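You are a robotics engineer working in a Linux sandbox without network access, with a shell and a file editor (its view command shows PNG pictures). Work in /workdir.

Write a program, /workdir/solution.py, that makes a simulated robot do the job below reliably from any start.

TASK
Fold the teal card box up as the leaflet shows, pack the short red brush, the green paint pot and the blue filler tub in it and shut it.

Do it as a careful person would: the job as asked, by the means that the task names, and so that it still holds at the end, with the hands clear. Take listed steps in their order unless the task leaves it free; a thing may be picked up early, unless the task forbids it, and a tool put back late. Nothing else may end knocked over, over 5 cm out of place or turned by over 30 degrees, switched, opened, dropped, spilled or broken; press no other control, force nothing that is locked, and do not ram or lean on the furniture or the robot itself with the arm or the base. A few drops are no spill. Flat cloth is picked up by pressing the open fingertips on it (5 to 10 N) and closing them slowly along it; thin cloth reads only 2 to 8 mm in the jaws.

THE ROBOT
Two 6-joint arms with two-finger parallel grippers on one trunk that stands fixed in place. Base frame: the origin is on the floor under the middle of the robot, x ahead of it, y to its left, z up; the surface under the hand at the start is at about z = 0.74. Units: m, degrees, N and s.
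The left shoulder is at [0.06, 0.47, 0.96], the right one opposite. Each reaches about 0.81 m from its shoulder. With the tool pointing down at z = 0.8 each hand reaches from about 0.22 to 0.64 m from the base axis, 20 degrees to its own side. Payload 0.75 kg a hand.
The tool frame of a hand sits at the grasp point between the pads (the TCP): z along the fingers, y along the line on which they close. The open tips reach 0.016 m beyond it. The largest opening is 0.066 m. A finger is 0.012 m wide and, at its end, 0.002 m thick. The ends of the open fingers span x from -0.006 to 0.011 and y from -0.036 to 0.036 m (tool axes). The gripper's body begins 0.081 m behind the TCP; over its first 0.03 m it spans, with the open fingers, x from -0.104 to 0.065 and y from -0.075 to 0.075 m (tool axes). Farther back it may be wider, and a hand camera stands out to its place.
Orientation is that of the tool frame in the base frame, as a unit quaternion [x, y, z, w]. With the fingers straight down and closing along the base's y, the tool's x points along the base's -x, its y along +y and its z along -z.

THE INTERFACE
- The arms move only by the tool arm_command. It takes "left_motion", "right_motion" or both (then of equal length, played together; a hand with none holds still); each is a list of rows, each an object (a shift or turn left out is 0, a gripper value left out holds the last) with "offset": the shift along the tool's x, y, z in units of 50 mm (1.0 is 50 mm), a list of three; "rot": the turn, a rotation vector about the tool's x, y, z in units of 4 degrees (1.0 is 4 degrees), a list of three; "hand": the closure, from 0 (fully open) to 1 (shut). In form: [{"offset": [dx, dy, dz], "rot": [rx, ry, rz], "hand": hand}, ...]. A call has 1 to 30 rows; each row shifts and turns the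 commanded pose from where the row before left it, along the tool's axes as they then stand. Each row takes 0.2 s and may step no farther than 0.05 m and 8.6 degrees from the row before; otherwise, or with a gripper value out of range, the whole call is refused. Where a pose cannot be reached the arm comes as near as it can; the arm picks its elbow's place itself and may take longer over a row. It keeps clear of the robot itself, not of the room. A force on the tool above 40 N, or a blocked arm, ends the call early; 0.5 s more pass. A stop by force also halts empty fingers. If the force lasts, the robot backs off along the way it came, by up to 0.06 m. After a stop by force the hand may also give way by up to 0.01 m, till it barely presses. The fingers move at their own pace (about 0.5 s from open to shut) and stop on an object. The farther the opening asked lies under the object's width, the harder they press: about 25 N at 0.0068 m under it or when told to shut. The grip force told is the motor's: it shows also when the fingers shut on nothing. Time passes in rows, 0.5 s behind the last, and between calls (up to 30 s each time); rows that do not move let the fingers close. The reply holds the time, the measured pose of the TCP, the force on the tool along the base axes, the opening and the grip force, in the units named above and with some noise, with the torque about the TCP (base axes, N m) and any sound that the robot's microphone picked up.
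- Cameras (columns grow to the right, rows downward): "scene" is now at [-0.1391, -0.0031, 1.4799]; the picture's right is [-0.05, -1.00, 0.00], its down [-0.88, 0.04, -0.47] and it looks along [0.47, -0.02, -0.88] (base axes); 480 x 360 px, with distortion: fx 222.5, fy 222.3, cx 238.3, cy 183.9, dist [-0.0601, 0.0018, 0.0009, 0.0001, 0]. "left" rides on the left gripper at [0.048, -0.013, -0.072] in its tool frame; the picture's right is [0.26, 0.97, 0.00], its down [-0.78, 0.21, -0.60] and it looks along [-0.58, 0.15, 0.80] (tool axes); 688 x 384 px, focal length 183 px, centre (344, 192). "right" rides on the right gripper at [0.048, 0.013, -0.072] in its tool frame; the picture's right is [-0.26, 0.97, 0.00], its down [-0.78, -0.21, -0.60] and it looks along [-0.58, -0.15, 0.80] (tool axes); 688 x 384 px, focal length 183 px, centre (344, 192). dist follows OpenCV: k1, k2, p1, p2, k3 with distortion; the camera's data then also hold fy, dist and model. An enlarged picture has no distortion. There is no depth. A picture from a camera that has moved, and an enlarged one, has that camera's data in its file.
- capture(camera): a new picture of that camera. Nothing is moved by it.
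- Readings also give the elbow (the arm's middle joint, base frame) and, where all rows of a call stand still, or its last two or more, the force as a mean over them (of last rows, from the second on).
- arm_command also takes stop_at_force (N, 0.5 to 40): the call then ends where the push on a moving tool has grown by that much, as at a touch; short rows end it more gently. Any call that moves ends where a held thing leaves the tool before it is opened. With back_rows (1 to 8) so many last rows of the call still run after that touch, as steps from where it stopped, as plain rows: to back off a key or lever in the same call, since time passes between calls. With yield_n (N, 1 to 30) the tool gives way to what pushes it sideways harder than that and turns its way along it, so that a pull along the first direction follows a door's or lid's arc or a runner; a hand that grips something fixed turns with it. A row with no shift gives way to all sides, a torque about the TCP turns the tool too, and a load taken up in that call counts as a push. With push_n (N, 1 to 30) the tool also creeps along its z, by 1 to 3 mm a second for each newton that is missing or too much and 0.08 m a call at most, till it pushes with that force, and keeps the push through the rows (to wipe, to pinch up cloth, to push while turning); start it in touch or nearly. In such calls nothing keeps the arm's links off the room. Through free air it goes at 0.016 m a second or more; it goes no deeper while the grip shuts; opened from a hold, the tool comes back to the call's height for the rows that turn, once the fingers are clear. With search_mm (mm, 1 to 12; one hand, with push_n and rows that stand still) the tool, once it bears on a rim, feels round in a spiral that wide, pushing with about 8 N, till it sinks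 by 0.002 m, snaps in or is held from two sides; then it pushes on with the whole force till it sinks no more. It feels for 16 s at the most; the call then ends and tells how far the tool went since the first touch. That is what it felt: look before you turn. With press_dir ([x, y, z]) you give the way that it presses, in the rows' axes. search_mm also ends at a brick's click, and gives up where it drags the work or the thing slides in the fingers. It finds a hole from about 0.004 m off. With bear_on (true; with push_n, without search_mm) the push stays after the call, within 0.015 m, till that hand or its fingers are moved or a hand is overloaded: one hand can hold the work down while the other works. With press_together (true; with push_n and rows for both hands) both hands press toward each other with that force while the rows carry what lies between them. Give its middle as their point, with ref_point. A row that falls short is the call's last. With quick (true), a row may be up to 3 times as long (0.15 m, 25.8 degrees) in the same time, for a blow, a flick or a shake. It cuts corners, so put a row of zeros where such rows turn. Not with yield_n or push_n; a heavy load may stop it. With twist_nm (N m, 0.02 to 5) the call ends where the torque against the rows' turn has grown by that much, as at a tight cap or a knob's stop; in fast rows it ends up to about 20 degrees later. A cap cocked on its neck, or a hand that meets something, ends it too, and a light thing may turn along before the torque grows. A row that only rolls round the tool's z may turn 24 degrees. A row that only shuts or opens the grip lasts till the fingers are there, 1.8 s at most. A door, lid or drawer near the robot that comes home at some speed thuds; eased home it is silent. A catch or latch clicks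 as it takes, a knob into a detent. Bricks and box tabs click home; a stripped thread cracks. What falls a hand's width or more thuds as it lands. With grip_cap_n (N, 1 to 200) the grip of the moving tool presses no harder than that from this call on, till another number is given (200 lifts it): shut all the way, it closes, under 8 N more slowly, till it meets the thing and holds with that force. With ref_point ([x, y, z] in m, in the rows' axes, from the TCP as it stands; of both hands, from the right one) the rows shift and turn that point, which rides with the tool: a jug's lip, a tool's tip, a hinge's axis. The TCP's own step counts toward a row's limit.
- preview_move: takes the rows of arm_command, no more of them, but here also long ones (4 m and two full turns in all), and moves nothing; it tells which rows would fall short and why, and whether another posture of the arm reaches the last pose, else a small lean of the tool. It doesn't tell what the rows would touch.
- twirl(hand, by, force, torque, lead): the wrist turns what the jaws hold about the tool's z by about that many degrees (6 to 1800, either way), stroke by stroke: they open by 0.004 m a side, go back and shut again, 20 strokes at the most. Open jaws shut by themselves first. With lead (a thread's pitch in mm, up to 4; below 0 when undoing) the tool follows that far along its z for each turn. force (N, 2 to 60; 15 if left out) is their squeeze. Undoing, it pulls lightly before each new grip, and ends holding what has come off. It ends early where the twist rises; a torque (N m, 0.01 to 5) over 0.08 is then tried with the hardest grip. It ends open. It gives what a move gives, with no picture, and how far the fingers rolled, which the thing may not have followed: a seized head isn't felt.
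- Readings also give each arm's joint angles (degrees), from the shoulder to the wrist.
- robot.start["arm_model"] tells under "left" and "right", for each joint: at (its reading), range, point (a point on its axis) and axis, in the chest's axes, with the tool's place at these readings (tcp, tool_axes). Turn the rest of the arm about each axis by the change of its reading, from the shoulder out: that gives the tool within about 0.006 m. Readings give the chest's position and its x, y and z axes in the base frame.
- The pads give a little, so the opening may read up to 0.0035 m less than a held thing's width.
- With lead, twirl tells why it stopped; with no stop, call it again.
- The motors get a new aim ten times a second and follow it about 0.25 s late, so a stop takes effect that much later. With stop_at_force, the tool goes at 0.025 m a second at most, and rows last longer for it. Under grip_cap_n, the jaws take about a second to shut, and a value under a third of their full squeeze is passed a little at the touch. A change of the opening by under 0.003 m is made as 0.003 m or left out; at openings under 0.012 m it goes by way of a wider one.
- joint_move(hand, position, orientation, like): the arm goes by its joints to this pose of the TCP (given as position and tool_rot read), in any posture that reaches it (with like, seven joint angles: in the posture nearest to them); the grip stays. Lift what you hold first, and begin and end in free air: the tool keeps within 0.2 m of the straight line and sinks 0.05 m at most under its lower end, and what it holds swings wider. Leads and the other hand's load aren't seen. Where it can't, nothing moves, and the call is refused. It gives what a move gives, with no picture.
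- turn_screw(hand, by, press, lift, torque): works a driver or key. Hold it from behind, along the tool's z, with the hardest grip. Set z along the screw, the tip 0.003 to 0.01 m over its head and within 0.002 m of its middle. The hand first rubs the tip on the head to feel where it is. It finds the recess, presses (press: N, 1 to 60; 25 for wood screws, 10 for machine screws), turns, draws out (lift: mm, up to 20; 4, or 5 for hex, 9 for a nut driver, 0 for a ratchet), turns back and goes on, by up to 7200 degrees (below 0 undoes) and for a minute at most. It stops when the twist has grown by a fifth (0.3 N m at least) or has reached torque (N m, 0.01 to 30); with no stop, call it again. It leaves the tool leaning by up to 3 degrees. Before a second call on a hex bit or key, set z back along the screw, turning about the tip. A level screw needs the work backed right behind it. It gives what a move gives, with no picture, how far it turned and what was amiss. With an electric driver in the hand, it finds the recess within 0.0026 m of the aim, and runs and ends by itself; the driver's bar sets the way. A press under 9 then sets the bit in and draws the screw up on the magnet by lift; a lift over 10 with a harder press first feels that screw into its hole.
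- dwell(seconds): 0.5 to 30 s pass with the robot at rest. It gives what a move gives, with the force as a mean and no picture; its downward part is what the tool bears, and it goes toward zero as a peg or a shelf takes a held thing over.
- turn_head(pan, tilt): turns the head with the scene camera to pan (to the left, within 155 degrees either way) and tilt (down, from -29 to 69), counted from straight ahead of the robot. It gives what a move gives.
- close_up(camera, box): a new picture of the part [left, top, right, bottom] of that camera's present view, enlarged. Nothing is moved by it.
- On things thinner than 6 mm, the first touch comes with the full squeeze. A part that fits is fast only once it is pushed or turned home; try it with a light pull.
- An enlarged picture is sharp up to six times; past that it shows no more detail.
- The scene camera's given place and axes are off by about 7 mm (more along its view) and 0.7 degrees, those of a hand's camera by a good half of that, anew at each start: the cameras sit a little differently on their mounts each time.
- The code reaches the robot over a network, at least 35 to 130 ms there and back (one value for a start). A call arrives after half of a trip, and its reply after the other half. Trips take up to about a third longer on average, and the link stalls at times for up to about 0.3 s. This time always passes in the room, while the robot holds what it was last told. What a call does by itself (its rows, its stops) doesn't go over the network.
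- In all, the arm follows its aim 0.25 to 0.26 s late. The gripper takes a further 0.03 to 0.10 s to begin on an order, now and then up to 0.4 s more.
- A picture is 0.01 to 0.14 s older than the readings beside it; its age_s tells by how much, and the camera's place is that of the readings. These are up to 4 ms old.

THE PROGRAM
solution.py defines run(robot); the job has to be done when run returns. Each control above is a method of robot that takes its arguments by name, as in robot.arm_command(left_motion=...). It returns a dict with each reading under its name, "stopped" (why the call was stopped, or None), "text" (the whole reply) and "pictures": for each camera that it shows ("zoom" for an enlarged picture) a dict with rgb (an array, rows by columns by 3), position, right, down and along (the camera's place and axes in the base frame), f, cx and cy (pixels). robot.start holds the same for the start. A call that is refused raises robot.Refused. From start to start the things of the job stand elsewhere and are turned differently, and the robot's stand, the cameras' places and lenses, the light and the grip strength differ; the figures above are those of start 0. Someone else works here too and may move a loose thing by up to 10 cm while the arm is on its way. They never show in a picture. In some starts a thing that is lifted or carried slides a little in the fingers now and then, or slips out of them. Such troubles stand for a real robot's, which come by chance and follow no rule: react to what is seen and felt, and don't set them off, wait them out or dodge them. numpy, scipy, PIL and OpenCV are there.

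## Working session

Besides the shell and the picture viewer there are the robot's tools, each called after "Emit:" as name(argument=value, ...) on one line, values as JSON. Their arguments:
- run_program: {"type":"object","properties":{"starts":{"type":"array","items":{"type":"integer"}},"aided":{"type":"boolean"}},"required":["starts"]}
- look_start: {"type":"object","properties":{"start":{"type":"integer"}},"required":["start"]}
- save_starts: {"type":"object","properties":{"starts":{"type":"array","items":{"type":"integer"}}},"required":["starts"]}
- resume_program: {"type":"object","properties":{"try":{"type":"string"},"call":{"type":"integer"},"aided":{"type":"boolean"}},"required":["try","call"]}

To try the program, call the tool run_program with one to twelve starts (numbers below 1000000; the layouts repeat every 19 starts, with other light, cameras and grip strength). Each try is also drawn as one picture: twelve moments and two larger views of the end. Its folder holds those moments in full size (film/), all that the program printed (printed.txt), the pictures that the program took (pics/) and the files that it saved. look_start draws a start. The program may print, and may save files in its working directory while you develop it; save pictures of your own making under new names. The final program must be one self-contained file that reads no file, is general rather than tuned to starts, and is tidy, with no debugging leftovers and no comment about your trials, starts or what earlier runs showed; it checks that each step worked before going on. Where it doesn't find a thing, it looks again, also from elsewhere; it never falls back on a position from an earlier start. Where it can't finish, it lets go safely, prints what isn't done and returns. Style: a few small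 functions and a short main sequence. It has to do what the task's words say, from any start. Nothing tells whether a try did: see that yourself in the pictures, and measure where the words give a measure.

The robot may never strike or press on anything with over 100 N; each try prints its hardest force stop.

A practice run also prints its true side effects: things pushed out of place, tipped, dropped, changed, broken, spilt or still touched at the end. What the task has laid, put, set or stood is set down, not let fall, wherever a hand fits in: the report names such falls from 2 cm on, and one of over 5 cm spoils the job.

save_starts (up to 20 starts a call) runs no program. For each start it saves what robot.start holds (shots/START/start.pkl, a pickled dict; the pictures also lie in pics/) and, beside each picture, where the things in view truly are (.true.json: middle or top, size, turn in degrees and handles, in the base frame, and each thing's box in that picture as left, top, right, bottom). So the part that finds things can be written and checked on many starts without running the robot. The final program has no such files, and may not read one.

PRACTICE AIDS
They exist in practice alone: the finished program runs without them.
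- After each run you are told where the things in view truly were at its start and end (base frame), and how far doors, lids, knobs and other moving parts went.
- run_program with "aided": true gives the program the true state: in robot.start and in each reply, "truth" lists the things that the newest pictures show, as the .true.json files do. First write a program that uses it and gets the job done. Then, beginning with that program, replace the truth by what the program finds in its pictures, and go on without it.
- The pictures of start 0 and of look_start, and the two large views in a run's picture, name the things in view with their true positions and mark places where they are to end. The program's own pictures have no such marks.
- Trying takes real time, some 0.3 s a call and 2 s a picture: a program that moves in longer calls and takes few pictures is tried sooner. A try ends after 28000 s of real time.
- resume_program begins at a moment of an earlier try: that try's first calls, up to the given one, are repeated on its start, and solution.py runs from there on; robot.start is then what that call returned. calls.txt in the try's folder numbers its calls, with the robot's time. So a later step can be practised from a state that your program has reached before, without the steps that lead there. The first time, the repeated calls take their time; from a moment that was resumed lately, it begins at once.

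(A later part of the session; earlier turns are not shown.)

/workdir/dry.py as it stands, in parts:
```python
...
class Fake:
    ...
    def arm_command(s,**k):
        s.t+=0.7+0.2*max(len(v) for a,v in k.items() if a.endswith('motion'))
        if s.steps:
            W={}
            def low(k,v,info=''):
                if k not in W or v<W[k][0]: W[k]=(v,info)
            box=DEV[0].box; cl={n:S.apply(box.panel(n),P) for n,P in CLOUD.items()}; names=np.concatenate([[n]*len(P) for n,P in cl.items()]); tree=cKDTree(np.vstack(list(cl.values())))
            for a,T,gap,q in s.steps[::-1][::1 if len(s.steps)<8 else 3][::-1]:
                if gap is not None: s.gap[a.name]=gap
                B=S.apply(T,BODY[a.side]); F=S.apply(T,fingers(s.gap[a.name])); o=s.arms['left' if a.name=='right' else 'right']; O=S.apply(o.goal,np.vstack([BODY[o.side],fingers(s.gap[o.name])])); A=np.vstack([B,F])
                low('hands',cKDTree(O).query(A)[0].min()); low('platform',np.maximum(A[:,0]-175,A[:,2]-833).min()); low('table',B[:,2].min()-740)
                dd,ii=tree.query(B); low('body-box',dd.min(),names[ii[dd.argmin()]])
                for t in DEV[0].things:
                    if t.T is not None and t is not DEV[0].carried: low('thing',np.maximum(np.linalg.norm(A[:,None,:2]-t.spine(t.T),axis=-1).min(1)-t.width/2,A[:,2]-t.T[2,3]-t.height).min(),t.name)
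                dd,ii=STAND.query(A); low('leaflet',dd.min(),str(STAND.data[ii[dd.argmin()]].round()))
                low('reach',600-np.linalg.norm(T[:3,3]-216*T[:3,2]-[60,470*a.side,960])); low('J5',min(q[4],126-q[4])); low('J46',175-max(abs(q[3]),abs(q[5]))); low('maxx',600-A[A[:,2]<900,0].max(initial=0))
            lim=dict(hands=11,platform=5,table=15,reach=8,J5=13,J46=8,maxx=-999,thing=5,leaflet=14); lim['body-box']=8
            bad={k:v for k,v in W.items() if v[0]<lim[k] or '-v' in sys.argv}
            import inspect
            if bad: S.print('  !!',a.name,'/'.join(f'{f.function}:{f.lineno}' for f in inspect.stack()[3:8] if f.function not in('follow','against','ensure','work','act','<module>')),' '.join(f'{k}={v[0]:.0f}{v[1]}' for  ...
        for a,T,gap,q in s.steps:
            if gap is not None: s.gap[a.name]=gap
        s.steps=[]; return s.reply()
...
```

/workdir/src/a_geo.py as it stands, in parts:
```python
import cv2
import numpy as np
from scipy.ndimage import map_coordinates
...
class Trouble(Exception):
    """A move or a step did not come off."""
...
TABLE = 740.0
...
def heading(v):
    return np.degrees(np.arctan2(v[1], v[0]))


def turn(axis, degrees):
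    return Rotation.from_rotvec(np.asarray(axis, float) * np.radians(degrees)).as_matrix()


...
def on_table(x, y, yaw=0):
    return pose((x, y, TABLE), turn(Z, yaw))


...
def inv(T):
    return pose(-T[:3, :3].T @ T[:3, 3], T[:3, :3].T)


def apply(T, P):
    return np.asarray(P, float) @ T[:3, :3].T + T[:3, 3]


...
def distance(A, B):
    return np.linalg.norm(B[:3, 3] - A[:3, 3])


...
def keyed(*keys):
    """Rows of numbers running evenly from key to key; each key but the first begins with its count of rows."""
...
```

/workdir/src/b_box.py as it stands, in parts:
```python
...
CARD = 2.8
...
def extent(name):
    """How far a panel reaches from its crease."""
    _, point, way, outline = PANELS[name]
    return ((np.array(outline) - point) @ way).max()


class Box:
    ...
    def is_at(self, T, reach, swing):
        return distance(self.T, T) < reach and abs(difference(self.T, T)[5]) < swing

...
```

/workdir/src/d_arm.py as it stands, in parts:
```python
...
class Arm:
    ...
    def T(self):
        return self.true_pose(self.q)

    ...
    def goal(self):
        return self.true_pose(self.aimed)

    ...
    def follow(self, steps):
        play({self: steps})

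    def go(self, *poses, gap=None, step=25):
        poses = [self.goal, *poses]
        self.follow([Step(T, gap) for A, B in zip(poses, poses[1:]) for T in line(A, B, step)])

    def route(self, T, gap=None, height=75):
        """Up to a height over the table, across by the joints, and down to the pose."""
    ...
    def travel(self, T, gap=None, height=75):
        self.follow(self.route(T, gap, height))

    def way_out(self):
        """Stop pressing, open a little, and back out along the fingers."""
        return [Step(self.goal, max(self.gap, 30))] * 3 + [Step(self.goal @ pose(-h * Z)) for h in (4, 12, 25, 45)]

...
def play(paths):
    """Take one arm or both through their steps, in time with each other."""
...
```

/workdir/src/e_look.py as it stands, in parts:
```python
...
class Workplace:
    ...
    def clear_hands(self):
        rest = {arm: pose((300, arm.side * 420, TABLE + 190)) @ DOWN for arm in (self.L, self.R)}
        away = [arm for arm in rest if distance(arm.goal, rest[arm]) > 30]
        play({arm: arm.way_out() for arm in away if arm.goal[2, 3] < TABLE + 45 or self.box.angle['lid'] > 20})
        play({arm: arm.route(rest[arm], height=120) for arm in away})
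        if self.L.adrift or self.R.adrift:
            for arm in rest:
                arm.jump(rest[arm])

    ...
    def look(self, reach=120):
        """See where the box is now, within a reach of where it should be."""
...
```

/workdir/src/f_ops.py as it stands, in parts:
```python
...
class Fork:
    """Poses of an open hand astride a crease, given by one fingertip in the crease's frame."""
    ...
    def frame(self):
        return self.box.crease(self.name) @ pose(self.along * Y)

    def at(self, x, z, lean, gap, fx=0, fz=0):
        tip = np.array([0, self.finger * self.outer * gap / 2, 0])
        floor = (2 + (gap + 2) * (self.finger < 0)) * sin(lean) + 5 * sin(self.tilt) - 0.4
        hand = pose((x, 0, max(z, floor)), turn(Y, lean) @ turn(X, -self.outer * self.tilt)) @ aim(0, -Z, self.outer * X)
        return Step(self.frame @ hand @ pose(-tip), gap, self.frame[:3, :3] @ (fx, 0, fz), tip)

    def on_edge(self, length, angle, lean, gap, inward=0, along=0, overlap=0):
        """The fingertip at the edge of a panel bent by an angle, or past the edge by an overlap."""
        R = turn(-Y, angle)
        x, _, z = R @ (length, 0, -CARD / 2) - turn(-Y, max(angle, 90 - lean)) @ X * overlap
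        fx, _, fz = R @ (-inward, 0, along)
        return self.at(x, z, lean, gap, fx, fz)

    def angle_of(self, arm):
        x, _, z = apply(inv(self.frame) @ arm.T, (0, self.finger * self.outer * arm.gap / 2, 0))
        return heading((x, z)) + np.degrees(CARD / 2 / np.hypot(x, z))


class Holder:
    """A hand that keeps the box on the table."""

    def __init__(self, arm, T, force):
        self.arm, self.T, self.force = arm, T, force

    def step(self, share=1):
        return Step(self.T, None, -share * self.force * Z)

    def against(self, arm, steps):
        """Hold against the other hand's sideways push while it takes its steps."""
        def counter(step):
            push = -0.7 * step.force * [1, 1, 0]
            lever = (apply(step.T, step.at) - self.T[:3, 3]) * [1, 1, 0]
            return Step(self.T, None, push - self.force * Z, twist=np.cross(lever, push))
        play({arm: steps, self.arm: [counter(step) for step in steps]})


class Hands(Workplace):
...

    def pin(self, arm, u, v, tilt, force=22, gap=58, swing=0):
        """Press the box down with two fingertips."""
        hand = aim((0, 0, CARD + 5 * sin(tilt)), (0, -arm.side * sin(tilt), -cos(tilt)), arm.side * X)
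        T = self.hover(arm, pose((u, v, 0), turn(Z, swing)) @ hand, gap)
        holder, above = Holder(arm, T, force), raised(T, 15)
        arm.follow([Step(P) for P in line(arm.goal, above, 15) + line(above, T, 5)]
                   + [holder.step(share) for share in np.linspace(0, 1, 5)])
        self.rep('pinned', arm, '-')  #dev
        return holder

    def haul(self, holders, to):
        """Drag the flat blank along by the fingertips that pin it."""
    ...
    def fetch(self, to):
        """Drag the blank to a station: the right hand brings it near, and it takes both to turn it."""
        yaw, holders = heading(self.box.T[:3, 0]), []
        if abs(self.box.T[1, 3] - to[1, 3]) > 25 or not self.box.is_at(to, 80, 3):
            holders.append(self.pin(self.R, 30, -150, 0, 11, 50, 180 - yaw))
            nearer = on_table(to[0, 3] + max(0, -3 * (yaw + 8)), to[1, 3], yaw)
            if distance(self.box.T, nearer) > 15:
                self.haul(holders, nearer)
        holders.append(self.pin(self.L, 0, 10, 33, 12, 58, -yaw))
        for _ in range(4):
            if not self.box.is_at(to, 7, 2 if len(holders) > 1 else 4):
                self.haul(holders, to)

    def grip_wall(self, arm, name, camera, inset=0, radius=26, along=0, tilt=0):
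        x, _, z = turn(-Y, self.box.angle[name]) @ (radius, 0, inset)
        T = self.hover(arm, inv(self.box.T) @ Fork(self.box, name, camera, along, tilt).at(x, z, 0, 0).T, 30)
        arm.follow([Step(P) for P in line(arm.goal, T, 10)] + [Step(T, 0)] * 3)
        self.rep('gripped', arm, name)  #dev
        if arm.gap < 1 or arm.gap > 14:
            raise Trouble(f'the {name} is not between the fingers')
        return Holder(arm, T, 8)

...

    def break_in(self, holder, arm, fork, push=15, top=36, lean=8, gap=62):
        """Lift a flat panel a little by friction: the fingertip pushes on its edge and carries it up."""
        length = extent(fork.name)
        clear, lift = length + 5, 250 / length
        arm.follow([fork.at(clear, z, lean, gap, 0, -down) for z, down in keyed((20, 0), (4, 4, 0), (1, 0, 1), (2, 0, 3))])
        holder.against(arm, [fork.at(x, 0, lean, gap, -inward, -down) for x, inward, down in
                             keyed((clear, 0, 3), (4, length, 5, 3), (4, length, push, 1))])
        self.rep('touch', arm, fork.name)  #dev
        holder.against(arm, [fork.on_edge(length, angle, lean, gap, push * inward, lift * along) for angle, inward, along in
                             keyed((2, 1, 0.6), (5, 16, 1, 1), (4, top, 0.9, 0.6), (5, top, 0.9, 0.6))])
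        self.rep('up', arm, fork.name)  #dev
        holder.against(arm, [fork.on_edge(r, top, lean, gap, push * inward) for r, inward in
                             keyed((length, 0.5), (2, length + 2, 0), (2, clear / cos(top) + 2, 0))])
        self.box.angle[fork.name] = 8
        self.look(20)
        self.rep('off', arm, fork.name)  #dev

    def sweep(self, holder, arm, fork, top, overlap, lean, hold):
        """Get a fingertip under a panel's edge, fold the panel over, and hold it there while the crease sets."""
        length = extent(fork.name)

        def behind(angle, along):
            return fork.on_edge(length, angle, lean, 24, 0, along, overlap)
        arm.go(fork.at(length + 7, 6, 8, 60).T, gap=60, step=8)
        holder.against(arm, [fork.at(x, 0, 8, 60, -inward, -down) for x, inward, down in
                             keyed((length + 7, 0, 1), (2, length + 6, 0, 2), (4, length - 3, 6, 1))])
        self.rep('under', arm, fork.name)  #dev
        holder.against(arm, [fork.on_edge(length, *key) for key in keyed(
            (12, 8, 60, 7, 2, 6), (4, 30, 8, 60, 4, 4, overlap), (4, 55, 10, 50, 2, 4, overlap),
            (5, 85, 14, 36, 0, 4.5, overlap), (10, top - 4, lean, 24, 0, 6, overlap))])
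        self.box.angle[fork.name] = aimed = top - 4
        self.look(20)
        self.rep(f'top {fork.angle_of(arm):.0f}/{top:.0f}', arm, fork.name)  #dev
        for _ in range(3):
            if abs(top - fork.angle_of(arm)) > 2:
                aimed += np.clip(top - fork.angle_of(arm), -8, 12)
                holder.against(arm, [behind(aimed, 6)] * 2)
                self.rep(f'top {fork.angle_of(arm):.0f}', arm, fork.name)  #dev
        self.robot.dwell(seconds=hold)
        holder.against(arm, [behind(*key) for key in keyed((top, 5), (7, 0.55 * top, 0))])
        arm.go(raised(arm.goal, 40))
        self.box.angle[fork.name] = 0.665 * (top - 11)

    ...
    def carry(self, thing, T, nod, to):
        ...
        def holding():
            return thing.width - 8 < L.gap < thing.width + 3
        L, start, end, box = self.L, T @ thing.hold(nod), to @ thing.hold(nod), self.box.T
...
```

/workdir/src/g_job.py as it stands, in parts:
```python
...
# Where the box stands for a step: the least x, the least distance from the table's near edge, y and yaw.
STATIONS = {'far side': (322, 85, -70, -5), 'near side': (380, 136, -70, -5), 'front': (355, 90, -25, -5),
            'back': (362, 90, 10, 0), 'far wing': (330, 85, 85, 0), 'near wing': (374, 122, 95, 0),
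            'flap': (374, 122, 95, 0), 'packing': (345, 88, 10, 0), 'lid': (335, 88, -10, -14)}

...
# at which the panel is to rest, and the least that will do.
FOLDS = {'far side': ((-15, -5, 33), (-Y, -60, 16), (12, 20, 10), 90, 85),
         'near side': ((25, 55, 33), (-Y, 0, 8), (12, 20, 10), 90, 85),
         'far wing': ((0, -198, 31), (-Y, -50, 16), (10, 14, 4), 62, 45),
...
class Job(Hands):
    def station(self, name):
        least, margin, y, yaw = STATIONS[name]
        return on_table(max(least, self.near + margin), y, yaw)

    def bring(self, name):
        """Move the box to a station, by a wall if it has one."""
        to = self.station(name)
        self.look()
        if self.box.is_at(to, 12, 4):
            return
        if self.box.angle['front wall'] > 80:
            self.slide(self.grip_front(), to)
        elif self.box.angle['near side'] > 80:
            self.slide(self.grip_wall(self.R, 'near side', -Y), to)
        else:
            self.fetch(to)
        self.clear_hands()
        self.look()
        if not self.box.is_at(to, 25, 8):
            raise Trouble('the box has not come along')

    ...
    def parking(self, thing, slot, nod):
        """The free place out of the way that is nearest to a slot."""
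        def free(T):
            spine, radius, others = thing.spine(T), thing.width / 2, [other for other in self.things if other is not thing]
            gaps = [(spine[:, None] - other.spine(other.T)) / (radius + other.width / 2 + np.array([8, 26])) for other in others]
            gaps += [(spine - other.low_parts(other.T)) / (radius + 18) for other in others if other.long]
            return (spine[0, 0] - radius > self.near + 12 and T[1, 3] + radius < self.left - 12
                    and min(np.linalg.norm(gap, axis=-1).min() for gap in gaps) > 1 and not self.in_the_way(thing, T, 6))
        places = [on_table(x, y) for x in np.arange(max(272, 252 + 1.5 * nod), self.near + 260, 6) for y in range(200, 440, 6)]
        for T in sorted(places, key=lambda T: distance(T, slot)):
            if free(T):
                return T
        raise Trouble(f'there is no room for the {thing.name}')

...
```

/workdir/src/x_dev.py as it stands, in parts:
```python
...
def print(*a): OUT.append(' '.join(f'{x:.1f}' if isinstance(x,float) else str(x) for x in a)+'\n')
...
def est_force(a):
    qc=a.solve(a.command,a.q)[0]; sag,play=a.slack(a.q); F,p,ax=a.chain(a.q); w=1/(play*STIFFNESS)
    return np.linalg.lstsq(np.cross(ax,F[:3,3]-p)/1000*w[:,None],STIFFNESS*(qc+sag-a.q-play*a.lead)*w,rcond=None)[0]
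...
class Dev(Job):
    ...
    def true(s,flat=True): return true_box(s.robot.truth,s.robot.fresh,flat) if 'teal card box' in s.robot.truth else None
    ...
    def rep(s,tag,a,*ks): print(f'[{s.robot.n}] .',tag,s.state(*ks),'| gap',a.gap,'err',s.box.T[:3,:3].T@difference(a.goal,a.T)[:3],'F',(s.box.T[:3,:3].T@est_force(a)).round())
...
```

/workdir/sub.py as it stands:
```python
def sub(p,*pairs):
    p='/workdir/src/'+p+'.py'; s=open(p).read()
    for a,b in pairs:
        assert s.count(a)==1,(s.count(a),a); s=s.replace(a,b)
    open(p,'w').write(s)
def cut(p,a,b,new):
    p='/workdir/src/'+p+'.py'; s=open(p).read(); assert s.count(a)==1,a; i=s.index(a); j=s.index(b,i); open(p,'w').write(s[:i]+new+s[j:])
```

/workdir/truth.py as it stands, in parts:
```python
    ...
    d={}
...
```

```bash
cd /workdir && python3 - <<'E'
from sub import *
cut('f_ops',"        yaw, holders = heading(self.box.T[:3, 0]), []","    def grip_wall",'''        yaw, holders = heading(self.box.T[:3, 0]), []
        if abs(self.box.T[1, 3] - to[1, 3]) > 25 or not self.box.is_at(to, 90, 4):
            holders.append(self.pin(self.R, 0, -213, 0, 15, 50, -yaw))
            nearer = on_table(to[0, 3] + max(0, -3 * (yaw + 8)), to[1, 3], yaw)
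            if distance(self.box.T, nearer) > 25:
                self.haul(holders, nearer)
        holders.append(self.pin(self.L, 0, *((109, 25, 9) if holders else (10, 33, 12)), 50, -yaw))
        for _ in range(3):
            if not self.box.is_at(to, 5, 2 if len(holders) > 1 else 5):
                self.haul(holders, to)

''')
cut('e_look',"        play({arm: arm.way_out() for arm in away","        if self.L.adrift",'''        with suppress(Trouble):
            play({arm: arm.way_out() for arm in away if arm.goal[2, 3] < TABLE + 45 or self.box.angle['lid'] > 20})
        with suppress(Trouble):
            play({arm: arm.route(rest[arm], height=120) for arm in away})
''')
sub('a_geo',("import cv2\n","from contextlib import suppress\n\nimport cv2\n"))
sub('g_job',("'near side': (380, 136, -70, -5)","'near side': (394, 141, -70, -5)"),("'near wing': (374, 122, 95, 0)","'near wing': (381, 126, 95, 0)"),("'flap': (374, 122, 95, 0)","'flap': (381, 126, 95, 0)"))
E
cat > src/x_dev2.py <<'E'
def exp(s):
    s.look(); holder=s.pin(s.L,-15,-5,33); arm=s.R; fork=Fork(s.box,'far side',-Y,-60,8); length=extent(fork.name); clear,lift=length+5,250/length; push,top,lean,gap=15,36,8,62
    arm.travel(fork.at(length+5,25,8,62).T,62)
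    def say(t):
        p=apply(inv(fork.frame)@arm.T,(0,fork.outer*arm.gap/2,0)); a=s.true(False).angle[fork.name]; q=turn(Y,a)@p
        print(t,'angle',a,'tip',p,'in panel',q[[0,2]],'gap',arm.gap,'F',(fork.frame[:3,:3].T@est_force(arm)).round())
    arm.follow([fork.at(clear, z, lean, gap, 0, -down) for z, down in keyed((20, 0), (4, 4, 0), (1, 0, 1), (2, 0, 3))]); say('down')
    holder.against(arm, [fork.at(x, 0, lean, gap, -inward, -down) for x, inward, down in keyed((clear, 0, 3), (4, length, 5, 3), (4, length, push, 1))]); say('touch')
    K=keyed((2, 1, 0.6), (5, 16, 1, 1), (4, top, 0.9, 0.6))
    for angle,inward,along in K:
        holder.against(arm,[fork.on_edge(length, angle, lean, gap, push * inward, lift * along)]); say(f'{angle:.0f}')
def work(job): exp(job)
E
./mk 99 047_start6 2
```

```text
047_start6 call 106
```

Emit:
resume_program(try="047_start6", call=106, aided=true)

```text
start 6: the program ran to its end; ended at 208 s after 17 calls; force stops 0; side effects: kit box is still touched; picture: runs/048_start6/film.png
truly, at the start (base frame, m): teal card box middle [0.381, -0.209, 0.741], turned -172.0 degrees; short red brush middle [0.418, 0.025, 0.748], turned -34.0 degrees; teal card box inside top [0.382, -0.21, 0.743], turned -172.0 degrees; green paint pot middle [0.315, 0.193, 0.757], turned 33.0 degrees; blue filler tub middle [0.469, 0.218, 0.754], turned -37.0 degrees; teal card box front wall middle [0.366, -0.1, 0.741], turned to -0.0 degrees (shut 90.0, open 0.0); teal card box wall top middle [0.363, -0.075, 0.741], turned to -0.0 degrees (shut 90.0, open 0.0); teal card box right front ear middle [0.258, -0.113, 0.741], turned to -0.0 degrees (shut 90.0, open 0.0); teal card box inner wall middle [0.359, -0.05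, 0.741], turned to 0.0 degrees (shut 90.0, open 0.0); teal card box right side middle [0.273, -0.224, 0.741], turned to 0.0 degrees (shut 90.0, open 0.0); teal card box left front ear middle [0.474, -0.083, 0.741], turned to -0.0 degrees (shut 90.0, open 0.0); teal card box left side middle [0.489, -0.194, 0.741], turned to 0.0 degrees (shut 90.0, open 0.0); teal card box back wall middle [0.396, -0.317, 0.741], turned to -0.0 degrees (shut 90.0, open 0.0); teal card box right back ear middle [0.288, -0.331, 0.741], turned to 0.0 degrees (shut 90.0, open 0.0); teal card box left back ear middle [0.504, -0.301, 0.741], turned to 0.0 degrees (shut 90.0, open 0.0); teal card box lid middle [0.411, -0.42, 0.741], turned to 0.0 degrees (shut 90.0, open 0.0)
truly, at the end (base frame, m): teal card box middle [0.331, -0.075, 0.741], turned 176.0 degrees; short red brush middle [0.391, 0.26, 0.748], turned -1.0 degrees; teal card box inside top [0.331, -0.077, 0.743], turned 176.0 degrees; green paint pot middle [0.292, 0.262, 0.757], turned 33.0 degrees; blue filler tub middle [0.469, 0.218, 0.754], turned -37.0 degrees; teal card box left side middle [0.44, -0.083, 0.743], turned to 4.9 degrees (shut 90.0, open 0.0); teal card box left back ear middle [0.432, -0.191, 0.743], turned to 0.3 degrees (shut 90.0, open 0.0); teal card box back wall middle [0.323, -0.184, 0.741], turned to 0.1 degrees (shut 90.0, open 0.0); teal card box right side middle [0.222, -0.068, 0.742], turned to 0.2 degrees (shut 90.0, open 0.0); teal card box front wall middle [0.338, 0.034, 0.742], turned to 0.2 degrees (shut 90.0, open 0.0); teal card box wall top middle [0.34, 0.059, 0.742], turned to 0.0 degrees (shut 90.0, open 0.0); teal card box right back ear middle [0.215, -0.176, 0.742], turned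 to 0.3 degrees (shut 90.0, open 0.0); teal card box right front ear middle [0.23, 0.044, 0.742], turned to 0.2 degrees (shut 90.0, open 0.0); teal card box inner wall middle [0.342, 0.085, 0.742], turned to 0.0 degrees (shut 90.0, open 0.0); teal card box left front ear middle [0.447, 0.029, 0.744], turned to 0.2 degrees (shut 90.0, open 0.0); teal card box left lid wing middle [0.415, -0.298, 0.742], turned to 0.5 degrees (shut 90.0, open 0.0)
truly, parts that move: teal card box front wall turns from 90 (shut) to 0 (open) degrees: -0 at the start, -0 to 0.3 on the way, 0.2 at the end; teal card box wall top turns from 90 (shut) to 0 (open) degrees: -0 at the start, -0 to -0 on the way, 0 at the end; teal card box right front ear turns from 90 (shut) to 0 (open) degrees: -0 at the start, -0 to 0.2 on the way, 0.2 at the end; teal card box inner wall turns from 90 (shut) to 0 (open) degrees: 0 at the start, 0 to 0 on the way, 0 at the end; teal card box right side turns from 90 (shut) to 0 (open) degrees: 0 at the start, 0 to 0.2 on the way, 0.2 at the end; teal card box left front ear turns from 90 (shut) to 0 (open) degrees: -0 at the start, -0 to 0.2 on the way, 0.2 at the end; teal card box left side turns from 90 (shut) to 0 (open) degrees: 0 at the start, 0 to 21 on the way, 4.9 at the end; teal card box back wall turns from 90 (shut) to 0 (open) degrees: -0 at the start, -0.1 to 0.1 on the way, 0.1 at the end
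```

```bash
cd /workdir; ./o
```

```text
[110] . pinned box [331.  -75.4   0.1] [ 0.1  0.  -3.4]  | gap 57.8 err [-1.2 -2.6  1.7] F [ -2.   4. -16.]
down angle 0.5 tip [48.6  1.5  0.5] in panel [48.6  0.1] gap 62.0 F [-1. -2. -1.]
touch angle 0.4 tip [44.1  1.1  0.6] in panel [44.1  0.3] gap 64.4 F [-19.  -5.   3.]
2 angle 1.1 tip [44.1  1.3  1.2] in panel [44.1  0.4] gap 64.6 F [-18.  -5.   6.]
5 angle 3.8 tip [43.7  0.9  3.2] in panel [43.8  0.3] gap 64.6 F [-17.  -3.   2.]
8 angle 5.6 tip [43.7  1.   4.8] in panel [43.9  0.5] gap 64.4 F [-18.  -4.   3.]
10 angle 8.0 tip [43.3  0.9  6.6] in panel [43.8  0.5] gap 64.2 F [-18.  -4.   3.]
13 angle 10.2 tip [42.6  0.5  8.3] in panel [43.4  0.6] gap 64.8 F [-17.  -3.   0.]
16 angle 12.9 tip [42.3 -0.  10.2] in panel [43.5  0.5] gap 64.4 F [-16.  -2.  -3.]
21 angle 16.0 tip [41.6 -0.1 12.6] in panel [43.4  0.7] gap 64.2 F [-18.  -4.  -0.]
26 angle 21.0 tip [40.1 -0.1 16.3] in panel [43.3  0.8] gap 64.2 F [-17.  -3.  -3.]
31 angle 4.9 tip [ 7.1 14.6 15.8] in panel [ 8.5 15.1] gap 62.0 F [-3. -1.  0.]
36 angle 4.9 tip [-4.2 19.  13.2] in panel [-3.1 13.5] gap 62.0 F [ 1. -0.  2.]
ALL DONE box [330.7 -75.4  -0. ] [ 0.1  0.2 -4. ] fS=5
end t 208.1 calls 123
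```

```bash
cd /workdir && cat > src/x_dev2.py <<'E'
def trial(s,holder,fork,push,down,lean,K):
    arm=s.R; length=extent(fork.name); clear,lift=length+5,250/length; gap=62
    arm.travel(fork.at(length+5,25,8,62).T,62)
    def say(t):
        p=apply(inv(fork.frame)@arm.T,(0,fork.outer*arm.gap/2,0)); b=s.true(False); a=b.angle[fork.name]; q=turn(Y,a)@p
        print(t,'angle',a,'tip',p,'in panel',q[[0,2]],'gap',arm.gap,'F',(fork.frame[:3,:3].T@est_force(arm)).round(),'box',b.T[:2,3],heading(b.T[:3,0])); return abs(q[2])<5
    arm.follow([fork.at(clear, z, lean, gap, 0, -d) for z, d in keyed((20, 0), (4, 4, 0), (1, 0, 1), (2, 0, 3))]); say('down')
    arm.follow([fork.at(clear, 0, lean, gap, 0, -down)]*2); say('down')
    holder.against(arm, [fork.at(x, 0, lean, gap, -inward, -d) for x, inward, d in keyed((clear, 0, down), (4, length, 9, down), (4, length, push, 3))]); say('touch')
    for angles in K:
        holder.against(arm,[fork.on_edge(length, angle, lean, gap, push, lift * min(1,0.5+angle/30)) for angle in angles])
        if not say(f'{angles[-1]:.0f}'): break
    s.clear_hands()
def exp(s):
    s.look(); holder=s.pin(s.L,-15,-5,33); trial(s,holder,Fork(s.box,'far side',-Y,-60,8),15,8,8,[(2,5,8),(11,14,17),(20,22),(24,),(26,),(29,),(32,),(36,),(40,)])
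    s.bring('near side'); holder=s.pin(s.L,25,55,33); trial(s,holder,Fork(s.box,'near side',-Y,0,8),15,8,8,[(2,5,8),(11,14,17),(20,22),(24,),(26,),(29,),(32,),(36,),(40,)])
def work(job): exp(job)
E
./mk 99 047_start6 2
```

```text
047_start6 call 106
```

Emit:
resume_program(try="047_start6", call=106, aided=true)

```text
start 6: the program ran to its end; ended at 268 s after 46 calls; force stops 0; side effects: none; picture: runs/049_start6/film.png
truly, at the start (base frame, m): teal card box middle [0.381, -0.209, 0.741], turned -172.0 degrees; short red brush middle [0.418, 0.025, 0.748], turned -34.0 degrees; teal card box inside top [0.382, -0.21, 0.743], turned -172.0 degrees; green paint pot middle [0.315, 0.193, 0.757], turned 33.0 degrees; blue filler tub middle [0.469, 0.218, 0.754], turned -37.0 degrees; teal card box front wall middle [0.366, -0.1, 0.741], turned to -0.0 degrees (shut 90.0, open 0.0); teal card box wall top middle [0.363, -0.075, 0.741], turned to -0.0 degrees (shut 90.0, open 0.0); teal card box right front ear middle [0.258, -0.113, 0.741], turned to -0.0 degrees (shut 90.0, open 0.0); teal card box inner wall middle [0.359, -0.05, 0.741], turned to 0.0 degrees (shut 90.0, open 0.0); teal card box right side middle [0.273, -0.224, 0.741], turned to 0.0 degrees (shut 90.0, open 0.0); teal card box left front ear middle [0.474, -0.083, 0.741], turned to -0.0 degrees (shut 90.0, open 0.0); teal card box left side middle [0.489, -0.194, 0.741], turned to 0.0 degrees (shut 90.0, open 0.0); teal card box back wall middle [0.396, -0.317, 0.741], turned to -0.0 degrees (shut 90.0, open 0.0); teal card box right back ear middle [0.288, -0.331, 0.741], turned to 0.0 degrees (shut 90.0, open 0.0); teal card box left back ear middle [0.504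, -0.301, 0.741], turned to 0.0 degrees (shut 90.0, open 0.0); teal card box lid middle [0.411, -0.42, 0.741], turned to 0.0 degrees (shut 90.0, open 0.0)
truly, at the end (base frame, m): teal card box middle [0.388, -0.077, 0.742], turned 177.0 degrees; short red brush middle [0.391, 0.26, 0.748], turned -1.0 degrees; teal card box inside top [0.388, -0.079, 0.743], turned 177.0 degrees; green paint pot middle [0.292, 0.262, 0.757], turned 33.0 degrees; blue filler tub middle [0.469, 0.218, 0.754], turned -37.0 degrees; teal card box lid flap middle [0.371, -0.389, 0.742], turned to 0.7 degrees (shut 90.0, open 0.0); teal card box right lid wing middle [0.277, -0.288, 0.742], turned to 0.5 degrees (shut 90.0, open 0.0); teal card box lid middle [0.376, -0.29, 0.741], turned to 0.0 degrees (shut 90.0, open 0.0); teal card box left lid wing middle [0.475, -0.298, 0.742], turned to 0.5 degrees (shut 90.0, open 0.0); teal card box right back ear middle [0.273, -0.18, 0.744], turned to 0.4 degrees (shut 90.0, open 0.0); teal card box back wall middle [0.382, -0.186, 0.742], turned to -0.0 degrees (shut 90.0, open 0.0); teal card box left back ear middle [0.49, -0.192, 0.746], turned to 0.3 degrees (shut 90.0, open 0.0); teal card box inner wall middle [0.397, 0.083, 0.742], turned to -0.0 degrees (shut 90.0, open 0.0); teal card box right side middle [0.279, -0.071, 0.744], turned to 5.5 degrees (shut 90.0, open 0.0); leaflet middle [0.676, -0.48, 0.873], turned 90.0 degrees; teal card box wall top middle [0.395, 0.058, 0.742], turned to 0.0 degrees (shut 90.0, open 0.0)
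truly, parts that move: teal card box front wall turns from 90 (shut) to 0 (open) degrees: -0 at the start, -0 to 0.4 on the way, 0.3 at the end; teal card box wall top turns from 90 (shut) to 0 (open) degrees: -0 at the start, -0 to -0 on the way, 0 at the end; teal card box right front ear turns from 90 (shut) to 0 (open) degrees: -0 at the start, -0 to 0.2 on the way, 0.2 at the end; teal card box inner wall turns from 90 (shut) to 0 (open) degrees: 0 at the start, 0 to 0 on the way, -0 at the end; teal card box right side turns from 90 (shut) to 0 (open) degrees: 0 at the start, 0 to 21.2 on the way, 5.5 at the end; teal card box left front ear turns from 90 (shut) to 0 (open) degrees: -0 at the start, -0 to 0.2 on the way, 0.1 at the end; teal card box left side turns from 90 (shut) to 0 (open) degrees: 0 at the start, 0 to 28.8 on the way, 10.6 at the end; teal card box back wall turns from 90 (shut) to 0 (open) degrees: -0 at the start, -0 to 0.1 on the way, -0 at the end
```

```bash
cd /workdir; ./o
```

```text
[110] . pinned box [330.8 -75.4   0.1] [ 0.1  0.  -3.4]  | gap 58.0 err [-2.1 -2.6  1.7] F [ -3.   6. -14.]
down angle 0.5 tip [48.1  1.4  0.1] in panel [48.1 -0.3] gap 62.0 F [-2. -3.  1.] box [330.8 -75.4] -3.4
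down angle 0.5 tip [48.3  1.3  0.1] in panel [48.3 -0.3] gap 61.8 F [-4. -4. -0.] box [330.8 -75.4] -3.4
touch angle 0.5 tip [43.8  1.1  0.7] in panel [43.8  0.4] gap 64.4 F [-18.  -5.   2.] box [330.8 -75.4] -3.4
8 angle 6.2 tip [43.7  0.9  4.9] in panel [44.   0.2] gap 64.8 F [-17.  -3.   3.] box [330.7 -75.4] -3.5
17 angle 14.9 tip [42.2  0.4 11.8] in panel [43.8  0.6] gap 64.8 F [-17.  -2.  -1.] box [330.6 -75.4] -3.7
22 angle 18.4 tip [41.3  0.1 14.5] in panel [43.8  0.8] gap 64.2 F [-17.  -3.  -2.] box [330.3 -75.6] -3.8
24 angle 21.7 tip [40.2 -0.  16.8] in panel [43.6  0.8] gap 64.2 F [-18.  -3.  -2.] box [330.3 -75.6] -3.9
26 angle 23.3 tip [39.9 -0.2 18.2] in panel [43.8  0.9] gap 64.4 F [-17.  -2.  -4.] box [330.2 -75.6] -3.9
29 angle 27.5 tip [38.4 -0.4 21. ] in panel [43.7  0.9] gap 64.2 F [-17.  -2.  -5.] box [330.2 -75.6] -3.9
32 angle 28.8 tip [37.8 -0.3 21.9] in panel [43.7  1. ] gap 64.2 F [-17.  -3.  -5.] box [330.1 -75.6] -3.9
36 angle 13.0 tip [28.1  1.  25. ] in panel [33. 18.] gap 62.0 F [-14.  -2.  -7.] box [330.9 -75.5] -3.9
[128] . pinned box [337.  -73.3   0.1] [ 0.1  0.  -3.2]  | gap 49.8 err [-1.  -2.3  1.8] F [-2.  4. -7.]
[130] . hauled box [380.9 -76.9   0.1] [ 0.1 -0.  -5.3]  | gap 50.2 err [-1.3 -0.2  1.9] F [  4.  -5. -11.]
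[132] . hauled box [384.  -76.6   0.1] [ 0.1 -0.  -5.5]  | gap 50.4 err [-3.4 -1.2  2. ] F [  3.  -3. -10.]
[138] . pinned box [385.3 -77.2   0.1] [ 0.1 -0.  -5.4]  | gap 58.0 err [ 1.  -1.5  2.4] F [ -3.   3. -14.]
down angle 0.5 tip [51.8  0.4  0.2] in panel [51.8 -0.2] gap 61.8 F [0. 2. 0.] box [385.3 -77.2] -5.4
down angle 0.5 tip [51.8  0.4  0.1] in panel [51.8 -0.4] gap 62.0 F [-0.  1. -6.] box [385.3 -77.2] -5.4
touch angle 0.4 tip [44.1  1.8  0.2] in panel [44.1 -0.1] gap 64.2 F [-16.  -4. -10.] box [385.3 -77.2] -5.4
8 angle 3.3 tip [43.4  2.3  2.4] in panel [43.4 -0.1] gap 65.0 F [-14.  -2.  -2.] box [385.8 -77.1] -5.2
17 angle 11.8 tip [42.8  2.5  9. ] in panel [43.7  0. ] gap 64.4 F [-14.  -0.  -1.] box [386.3 -77. ] -5.0
22 angle 14.5 tip [40.9  4.1 11.3] in panel [42.5  0.7] gap 64.2 F [-14.  -1.  -1.] box [387.4 -77. ] -4.2
24 angle 15.2 tip [40.3  4.5 11.8] in panel [42.   0.9] gap 64.2 F [-14.  -1.  -2.] box [387.7 -77.1] -4.1
26 angle 16.1 tip [40.   4.7 12.6] in panel [41.9  1. ] gap 64.4 F [-12.   2.   1.] box [387.8 -77. ] -4.0
29 angle 19.2 tip [38.5  5.4 15. ] in panel [41.3  1.5] gap 64.2 F [-13.  -1.  -4.] box [388.4 -77.1] -3.6
32 angle 21.2 tip [37.9  6.  16.1] in panel [41.2  1.3] gap 64.2 F [-13.  -1.  -5.] box [388.7 -77. ] -3.4
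36 angle 5.5 tip [ 4.1 12.8 25.7] in panel [ 6.5 25.2] gap 62.0 F [-3.  1. -0.] box [388.8 -76.9] -3.3
ALL DONE box [388.  -77.3   0.3] [ 0.1  0.  -3.2] fS=11? nS=6
end t 268.0 calls 152
```

```bash
cd /workdir && python3 - <<'E'
from sub import *
cut('f_ops',"    def break_in(self","    def sweep(self",'''    def break_in(self, holder, arm, fork):
        """Lift a flat panel a little by friction: the fingertip pushes on its edge and carries it up."""
        def lifting(angle, share, reach=0):
            return fork.on_edge(length + reach, angle, 8, 62, push * share, min(0.5 + angle / 30, 1) * share * 250 / length)
        length = extent(fork.name)
        for push in 15, 18, 21:
            arm.go(fork.at(length + 5, 22, 8, 62).T)
            arm.follow([fork.at(length + 5, z, 8, 62, 0, -down) for z, down in keyed((18, 0), (4, 4, 0), (1, 0, 1), (2, 0, 5))])
            holder.against(arm, [fork.at(length + x, 0, 8, 62, -inward, -down) for x, inward, down in
                                 keyed((5, 0, 5), (4, 0, 7, 5), (4, 0, push, 3))])
            self.rep('touch', arm, fork.name)  #dev
            holder.against(arm, [lifting(angle, 1) for angle in range(2, 22, 3)])
            self.rep(f'up {fork.angle_of(arm):.0f} {fork.tip_of(arm)}', arm, fork.name)  #dev
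            caught = np.linalg.norm(fork.tip_of(arm)) > length - 9
            top = 20 + caught * np.clip(27 - fork.angle_of(arm), 0, 15)
            holder.against(arm, [lifting(*key) for key in keyed((20, 1), (4, top, 1), (12, top, 1))] * int(caught)
                           + [lifting(top, *key) for key in keyed((0.5, 0), (2, 0, 2), (2, 0, 14))])
            self.box.angle[fork.name] = 8 * caught
            self.look(20)
            self.rep('off', arm, fork.name)  #dev
            if caught:
                return
        raise Trouble('the fingertip slips off the edge')

''')
cut('f_ops',"    def angle_of(self, arm):","class Holder",'''    def tip_of(self, arm):
        return apply(inv(self.frame) @ arm.T, (0, self.finger * self.outer * arm.gap / 2, 0))[::2]

    def angle_of(self, arm):
        return heading(self.tip_of(arm)) + np.degrees(CARD / 2 / np.linalg.norm(self.tip_of(arm)))


''')
sub('f_ops',("tilt, force=22, gap=58","tilt, force=25, gap=58"),("return thing.width - 8 < L.gap < thing.width + 3","return thing.width - 12 < L.gap < thing.width + 3"))
sub('g_job',("'near side': (394, 141, -70, -5)","'near side': (394, 148, -70, -5)"),("'near wing': (381, 126, 95, 0)","'near wing': (381, 135, 95, 0)"),("'flap': (381, 126, 95, 0)","'flap': (381, 135, 95, 0)"),
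("""        least, margin, y, yaw = STATIONS[name]
        return on_table(max(least, self.near + margin), y, yaw)""","""        \"\"\"Where a step is done; a near panel that is to be lifted ends either well on the table or well past its edge.\"\"\"
        least, margin, y, yaw = STATIONS[name]
        overhangs = margin > 100 and least < self.near + margin - 32
        return on_table(least if overhangs else max(least, self.near + margin), y, yaw)"""),
("(12, 20, 10), 90, 85),\n         'near side'","(12, 20, 10), 86, 84),\n         'near side'"),("(-Y, 0, 8), (12, 20, 10), 90, 85)","(-Y, 0, 8), (12, 20, 10), 86, 84)"),
("if self.box.is_at(to, 12, 4):","if self.box.is_at(to, 12, 4) and self.box.T[0, 3] > to[0, 3] - 7:"))
E
rm src/x_dev2.py; sed -i 's/platform=5/platform=18/' dry.py; ./mk 99;  export OMP_NUM_THREADS=1; for n in 0 3 17 16 2 7; do echo $n; done | xargs -P2 -I{} sh -c './dry.py {} > /tmp/dry{}.txt 2>&1'; cat /tmp/dry{0,3,17,16,2,7}.txt | cut -c1-170
```

```text
##### 0
 time 844
##### 3
  !! left carry:1174/carry:87 J5=13 q [ 37.  16. 142. -66.  13. 101.]
  !! left carry:1177/carry:87 J5=13 q [ 37.   4. 141. -34.  21.  67.]
  !! left go:582/carry:1167/carry:87 reach=7 q [58. 63. 33. -2. 82. 58.]
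  !! left go:582/carry:1170/carry:87 reach=7 q [58. 63. 33. -2. 82. 58.]
  !! left carry:1174/carry:87 reach=8 q [58. 66. 36. -2. 76. 58.]
  !! left carry:1177/carry:87 reach=6 q [58. 62. 33. -2. 83. 58.]
  !! left clear_hands:707/pack:1349 reach=1 q [ 12. -16. 130.   0.  67.  12.]
 time 845
##### 17
  !! right clear_hands:707/bearings:78/get_ready:1269 reach=5 q [ 12. -16. 130.   0.  67.  12.]
== 3 folding the far side up t 109.2
  !! right go:582/sweep:971 leaflet=8[ 517. -193. 1005.] q [ 34.  37.  83.  27.  68. -61.]
== 8 folding the back ears in t 394.3
  !! right travel:595/fold_ear:988 leaflet=6[ 535. -150.  973.] q [ 42.  50.  70.  17.  55. -57.]
== 9 folding the far wing up t 460.9
  !! right go:582/sweep:971 leaflet=7[ 517. -223. 1005.] q [ 30.  35.  88.  24.  63. -70.]
  !! right clear_hands:707/fold:1289 leaflet=13[ 523. -248.  994.] q [ 12. -16. 130.   0.  67.  12.]
  !! left go:582/carry:1162/carry:87 thing=3green pot q [ 35.  28. 114.   0.  38.  35.]
 time 842
##### 16
  !! left carry:1174/carry:87 platform=18 q [ 50.  17. 138. -30.  20.  78.]
  !! left carry:1177/carry:87 platform=18 q [ 50.   6. 136. -19.  31.  66.]
  !! right travel:595/hover:864/pin:873/fetch:897 platform=9 q [ 19. -10. 156.  -0.  34. -71.]
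  !! right pin:875/fetch:897/bring:1219/prepare:1263 platform=-4 q [ 19.   8. 158.  -0.  15. -71.]
  !! right haul:888/fetch:900/bring:1219/prepare:1263/again:1267 platform=-1 q [ 45.  21. 129.  -0.  30. -45.]
 time 880
##### 2
  !! left carry:1174/carry:87 platform=11 q [ 53.  17. 141. -59.  18. 109.]
  !! left carry:1177/carry:87 platform=11 q [ 53.   5. 141. -37.  27.  85.]
 time 882
##### 7
 time 880
```

```bash
cd /workdir && python3 - <<'E'
from sub import *
sub('f_ops',("self.pin(self.R, 0, -213, 0, 15, 50, -yaw)","self.pin(self.R, np.clip(-2 * yaw, -45, 45), -185, 0, 15, 50, -yaw)"))
sub('g_job',("max(272, 252 + 1.5 * nod)","max(274, 258 + 1.5 * nod)"))
E
./mk 99;  export OMP_NUM_THREADS=1; for n in 16 1; do echo $n; done | xargs -P2 -I{} sh -c './dry.py {} > /tmp/dry{}.txt 2>&1'; cat /tmp/dry{16,1}.txt | cut -c1-170
```

```text
##### 16
  !! left carry:1174/carry:87 platform=17 q [ 50.  17. 138. -30.  20.  78.]
  !! left carry:1177/carry:87 platform=17 q [ 50.   6. 137. -19.  31.  66.]
 time 880
##### 1
  !! left go:582/carry:1162/carry:87 thing=5blue tub q [ 44.  69.  38.  17.  37. -27.]
  !! left carry:1163/carry:87 thing=5blue tub q [ 44.  69.  38.  17.  37. -27.]
  !! left go:582/carry:1167/carry:87 J5=12 q [ 41.  21. 127. -87.  24. 121.]
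 time 881
```

Emit:
run_program(starts=[0,6], aided=true)

```text
start 0: the program ran to its end; ended at 444 s after 214 calls; force stops 0; side effects: none; picture: runs/050_start0/film.png
truly, at the start (base frame, m): teal card box middle [0.324, -0.05, 0.741], turned -160.0 degrees; short red brush middle [0.38, 0.311, 0.748], turned -38.0 degrees; teal card box inside top [0.325, -0.051, 0.743], turned -160.0 degrees; green paint pot middle [0.413, 0.16, 0.757], turned 0.0 degrees; blue filler tub middle [0.491, 0.271, 0.754], turned 42.0 degrees; teal card box left front ear middle [0.388, 0.093, 0.742], turned to -0.0 degrees (shut 90.0, open 0.0); teal card box inner wall middle [0.269, 0.101, 0.742], turned to -0.0 degrees (shut 90.0, open 0.0); teal card box wall top middle [0.278, 0.077, 0.742], turned to -0.0 degrees (shut 90.0, open 0.0); teal card box right side middle [0.222, -0.087, 0.741], turned to 0.0 degrees (shut 90.0, open 0.0); leaflet middle [0.644, 0.089, 0.873], turned -90.0 degrees; teal card box front wall middle [0.287, 0.053, 0.742], turned to 0.0 degrees (shut 90.0, open 0.0); teal card box back wall middle [0.362, -0.152, 0.741], turned to 0.0 degrees (shut 90.0, open 0.0); teal card box right front ear middle [0.183, 0.018, 0.742], turned to 0.0 degrees (shut 90.0, open 0.0); teal card box right back ear middle [0.259, -0.189, 0.741], turned to 0.0 degrees (shut 90.0, open 0.0); teal card box left side middle [0.427, -0.012, 0.741], turned to 0.0 degrees (shut 90.0, open 0.0); teal card box left back ear middle [0.464, -0.114, 0.742], turned to 0.0 degrees (shut 90.0, open 0.0)
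truly, at the end (base frame, m): teal card box middle [0.345, -0.047, 0.741], turned 174.0 degrees; short red brush middle [0.38, 0.311, 0.748], turned -38.0 degrees; teal card box inside top [0.345, -0.049, 0.743], turned 174.0 degrees; green paint pot middle [0.272, 0.259, 0.757], turned 1.0 degrees; blue filler tub middle [0.491, 0.271, 0.754], turned 42.0 degrees; teal card box lid flap middle [0.313, -0.358, 0.742], turned to 0.5 degrees (shut 90.0, open 0.0); teal card box lid middle [0.323, -0.259, 0.741], turned to 0.0 degrees (shut 90.0, open 0.0); teal card box right lid wing middle [0.224, -0.252, 0.742], turned to 0.2 degrees (shut 90.0, open 0.0); teal card box left lid wing middle [0.422, -0.272, 0.742], turned to 0.3 degrees (shut 90.0, open 0.0); teal card box back wall middle [0.334, -0.156, 0.741], turned to -0.0 degrees (shut 90.0, open 0.0); teal card box right back ear middle [0.238, -0.145, 0.762], turned to -6.8 degrees (shut 90.0, open 0.0); teal card box left back ear middle [0.431, -0.165, 0.761], turned to -8.4 degrees (shut 90.0, open 0.0); leaflet middle [0.626, -0.38, 0.873], turned 90.0 degrees; teal card box inner wall middle [0.357, 0.068, 0.807], turned to 26.8 degrees (shut 90.0, open 0.0); teal card box wall top middle [0.357, 0.067, 0.781], turned to 9.4 degrees (shut 90.0, open 0.0); teal card box right front ear middle [0.287, 0.044, 0.772], turned to 86.4 degrees (shut 90.0, open 0.0)
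truly, parts that move: teal card box left front ear turns from 90 (shut) to 0 (open) degrees: -0 at the start, -21.8 to 146 on the way, 85.6 at the end; teal card box inner wall turns from 90 (shut) to 0 (open) degrees: -0 at the start, -0 to 69.5 on the way, 26.8 at the end; teal card box wall top turns from 90 (shut) to 0 (open) degrees: -0 at the start, -4.5 to 64.4 on the way, 9.4 at the end; teal card box right side turns from 90 (shut) to 0 (open) degrees: 0 at the start, 0 to 142.8 on the way, 71.3 at the end; teal card box front wall turns from 90 (shut) to 0 (open) degrees: 0 at the start, 0 to 90.7 on the way, 57.8 at the end; teal card box back wall turns from 90 (shut) to 0 (open) degrees: 0 at the start, -0.3 to 0.7 on the way, -0 at the end; teal card box right front ear turns from 90 (shut) to 0 (open) degrees: 0 at the start, -18.9 to 146.5 on the way, 86.4 at the end; teal card box right back ear turns from 90 (shut) to 0 (open) degrees: 0 at the start, -18.9 to 0.3 on the way, -6.8 at the end

start 6: the program ran to its end; ended at 468 s after 224 calls; force stops 0; side effects: kit box is still touched; kit box front is still touched; kit box inner is still touched; picture: runs/050_start6/film.png
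truly, at the start (base frame, m): teal card box middle [0.381, -0.209, 0.741], turned -172.0 degrees; short red brush middle [0.418, 0.025, 0.748], turned -34.0 degrees; teal card box inside top [0.382, -0.21, 0.743], turned -172.0 degrees; green paint pot middle [0.315, 0.193, 0.757], turned 33.0 degrees; blue filler tub middle [0.469, 0.218, 0.754], turned -37.0 degrees; teal card box front wall middle [0.366, -0.1, 0.741], turned to -0.0 degrees (shut 90.0, open 0.0); teal card box wall top middle [0.363, -0.075, 0.741], turned to -0.0 degrees (shut 90.0, open 0.0); teal card box right front ear middle [0.258, -0.113, 0.741], turned to -0.0 degrees (shut 90.0, open 0.0); teal card box inner wall middle [0.359, -0.05, 0.741], turned to 0.0 degrees (shut 90.0, open 0.0); teal card box right side middle [0.273, -0.224, 0.741], turned to 0.0 degrees (shut 90.0, open 0.0); teal card box left front ear middle [0.474, -0.083, 0.741], turned to -0.0 degrees (shut 90.0, open 0.0); teal card box left side middle [0.489, -0.194, 0.741], turned to 0.0 degrees (shut 90.0, open 0.0); teal card box back wall middle [0.396, -0.317, 0.741], turned to -0.0 degrees (shut 90.0, open 0.0); teal card box right back ear middle [0.288, -0.331, 0.741], turned to 0.0 degrees (shut 90.0, open 0.0); teal card box left back ear middle [0.504, -0.301, 0.741], turned to 0.0 degrees (shut 90.0, open 0.0); teal card box lid middle [0.411, -0.42, 0.741], turned to 0.0 degrees (shut 90.0, open 0.0)
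truly, at the end (base frame, m): teal card box middle [0.291, 0.343, 0.925], turned -179.0 degrees; short red brush middle [0.385, 0.26, 0.748], turned 1.0 degrees; teal card box inside top [0.291, 0.341, 0.927], turned -179.0 degrees; green paint pot middle [0.288, 0.263, 0.757], turned 36.0 degrees; blue filler tub middle [0.469, 0.218, 0.754], turned -37.0 degrees; teal card box front wall middle [0.29, 0.431, 0.95], turned to 86.4 degrees (shut 90.0, open 0.0); teal card box inner wall middle [0.291, 0.413, 0.962], turned to 108.4 degrees (shut 90.0, open 0.0); teal card box wall top middle [0.291, 0.43, 0.975], turned to 29.9 degrees (shut 90.0, open 0.0); teal card box left front ear middle [0.349, 0.427, 0.95], turned to 89.2 degrees (shut 90.0, open 0.0); teal card box right front ear middle [0.231, 0.425, 0.952], turned to 89.2 degrees (shut 90.0, open 0.0); teal card box left side middle [0.379, 0.344, 0.946], turned to 87.3 degrees (shut 90.0, open 0.0); teal card box right side middle [0.204, 0.341, 0.95], turned to 87.3 degrees (shut 90.0, open 0.0); teal card box back wall middle [0.292, 0.234, 0.921], turned to -3.9 degrees (shut 90.0, open 0.0); teal card box left back ear middle [0.383, 0.235, 0.943], turned to -6.8 degrees (shut 90.0, open 0.0); teal card box right back ear middle [0.203, 0.233, 0.947], turned to -5.4 degrees (shut 90.0, open 0.0); teal card box lid middle [0.294, 0.131, 0.908], turned to -2.7 degrees (shut 90.0, open 0.0)
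truly, parts that move: teal card box front wall turns from 90 (shut) to 0 (open) degrees: -0 at the start, -0 to 90.7 on the way, 86.4 at the end; teal card box wall top turns from 90 (shut) to 0 (open) degrees: -0 at the start, -0 to 54.3 on the way, 29.9 at the end; teal card box right front ear turns from 90 (shut) to 0 (open) degrees: -0 at the start, -17.5 to 147.2 on the way, 89.2 at the end; teal card box inner wall turns from 90 (shut) to 0 (open) degrees: 0 at the start, 0 to 129 on the way, 108.4 at the end; teal card box right side turns from 90 (shut) to 0 (open) degrees: 0 at the start, 0 to 142.3 on the way, 87.3 at the end; teal card box left front ear turns from 90 (shut) to 0 (open) degrees: -0 at the start, -18.9 to 145.2 on the way, 89.2 at the end; teal card box left side turns from 90 (shut) to 0 (open) degrees: 0 at the start, 0 to 142.8 on the way, 87.3 at the end; teal card box back wall turns from 90 (shut) to 0 (open) degrees: -0 at the start, -3.9 to 0.3 on the way, -3.9 at the end
```

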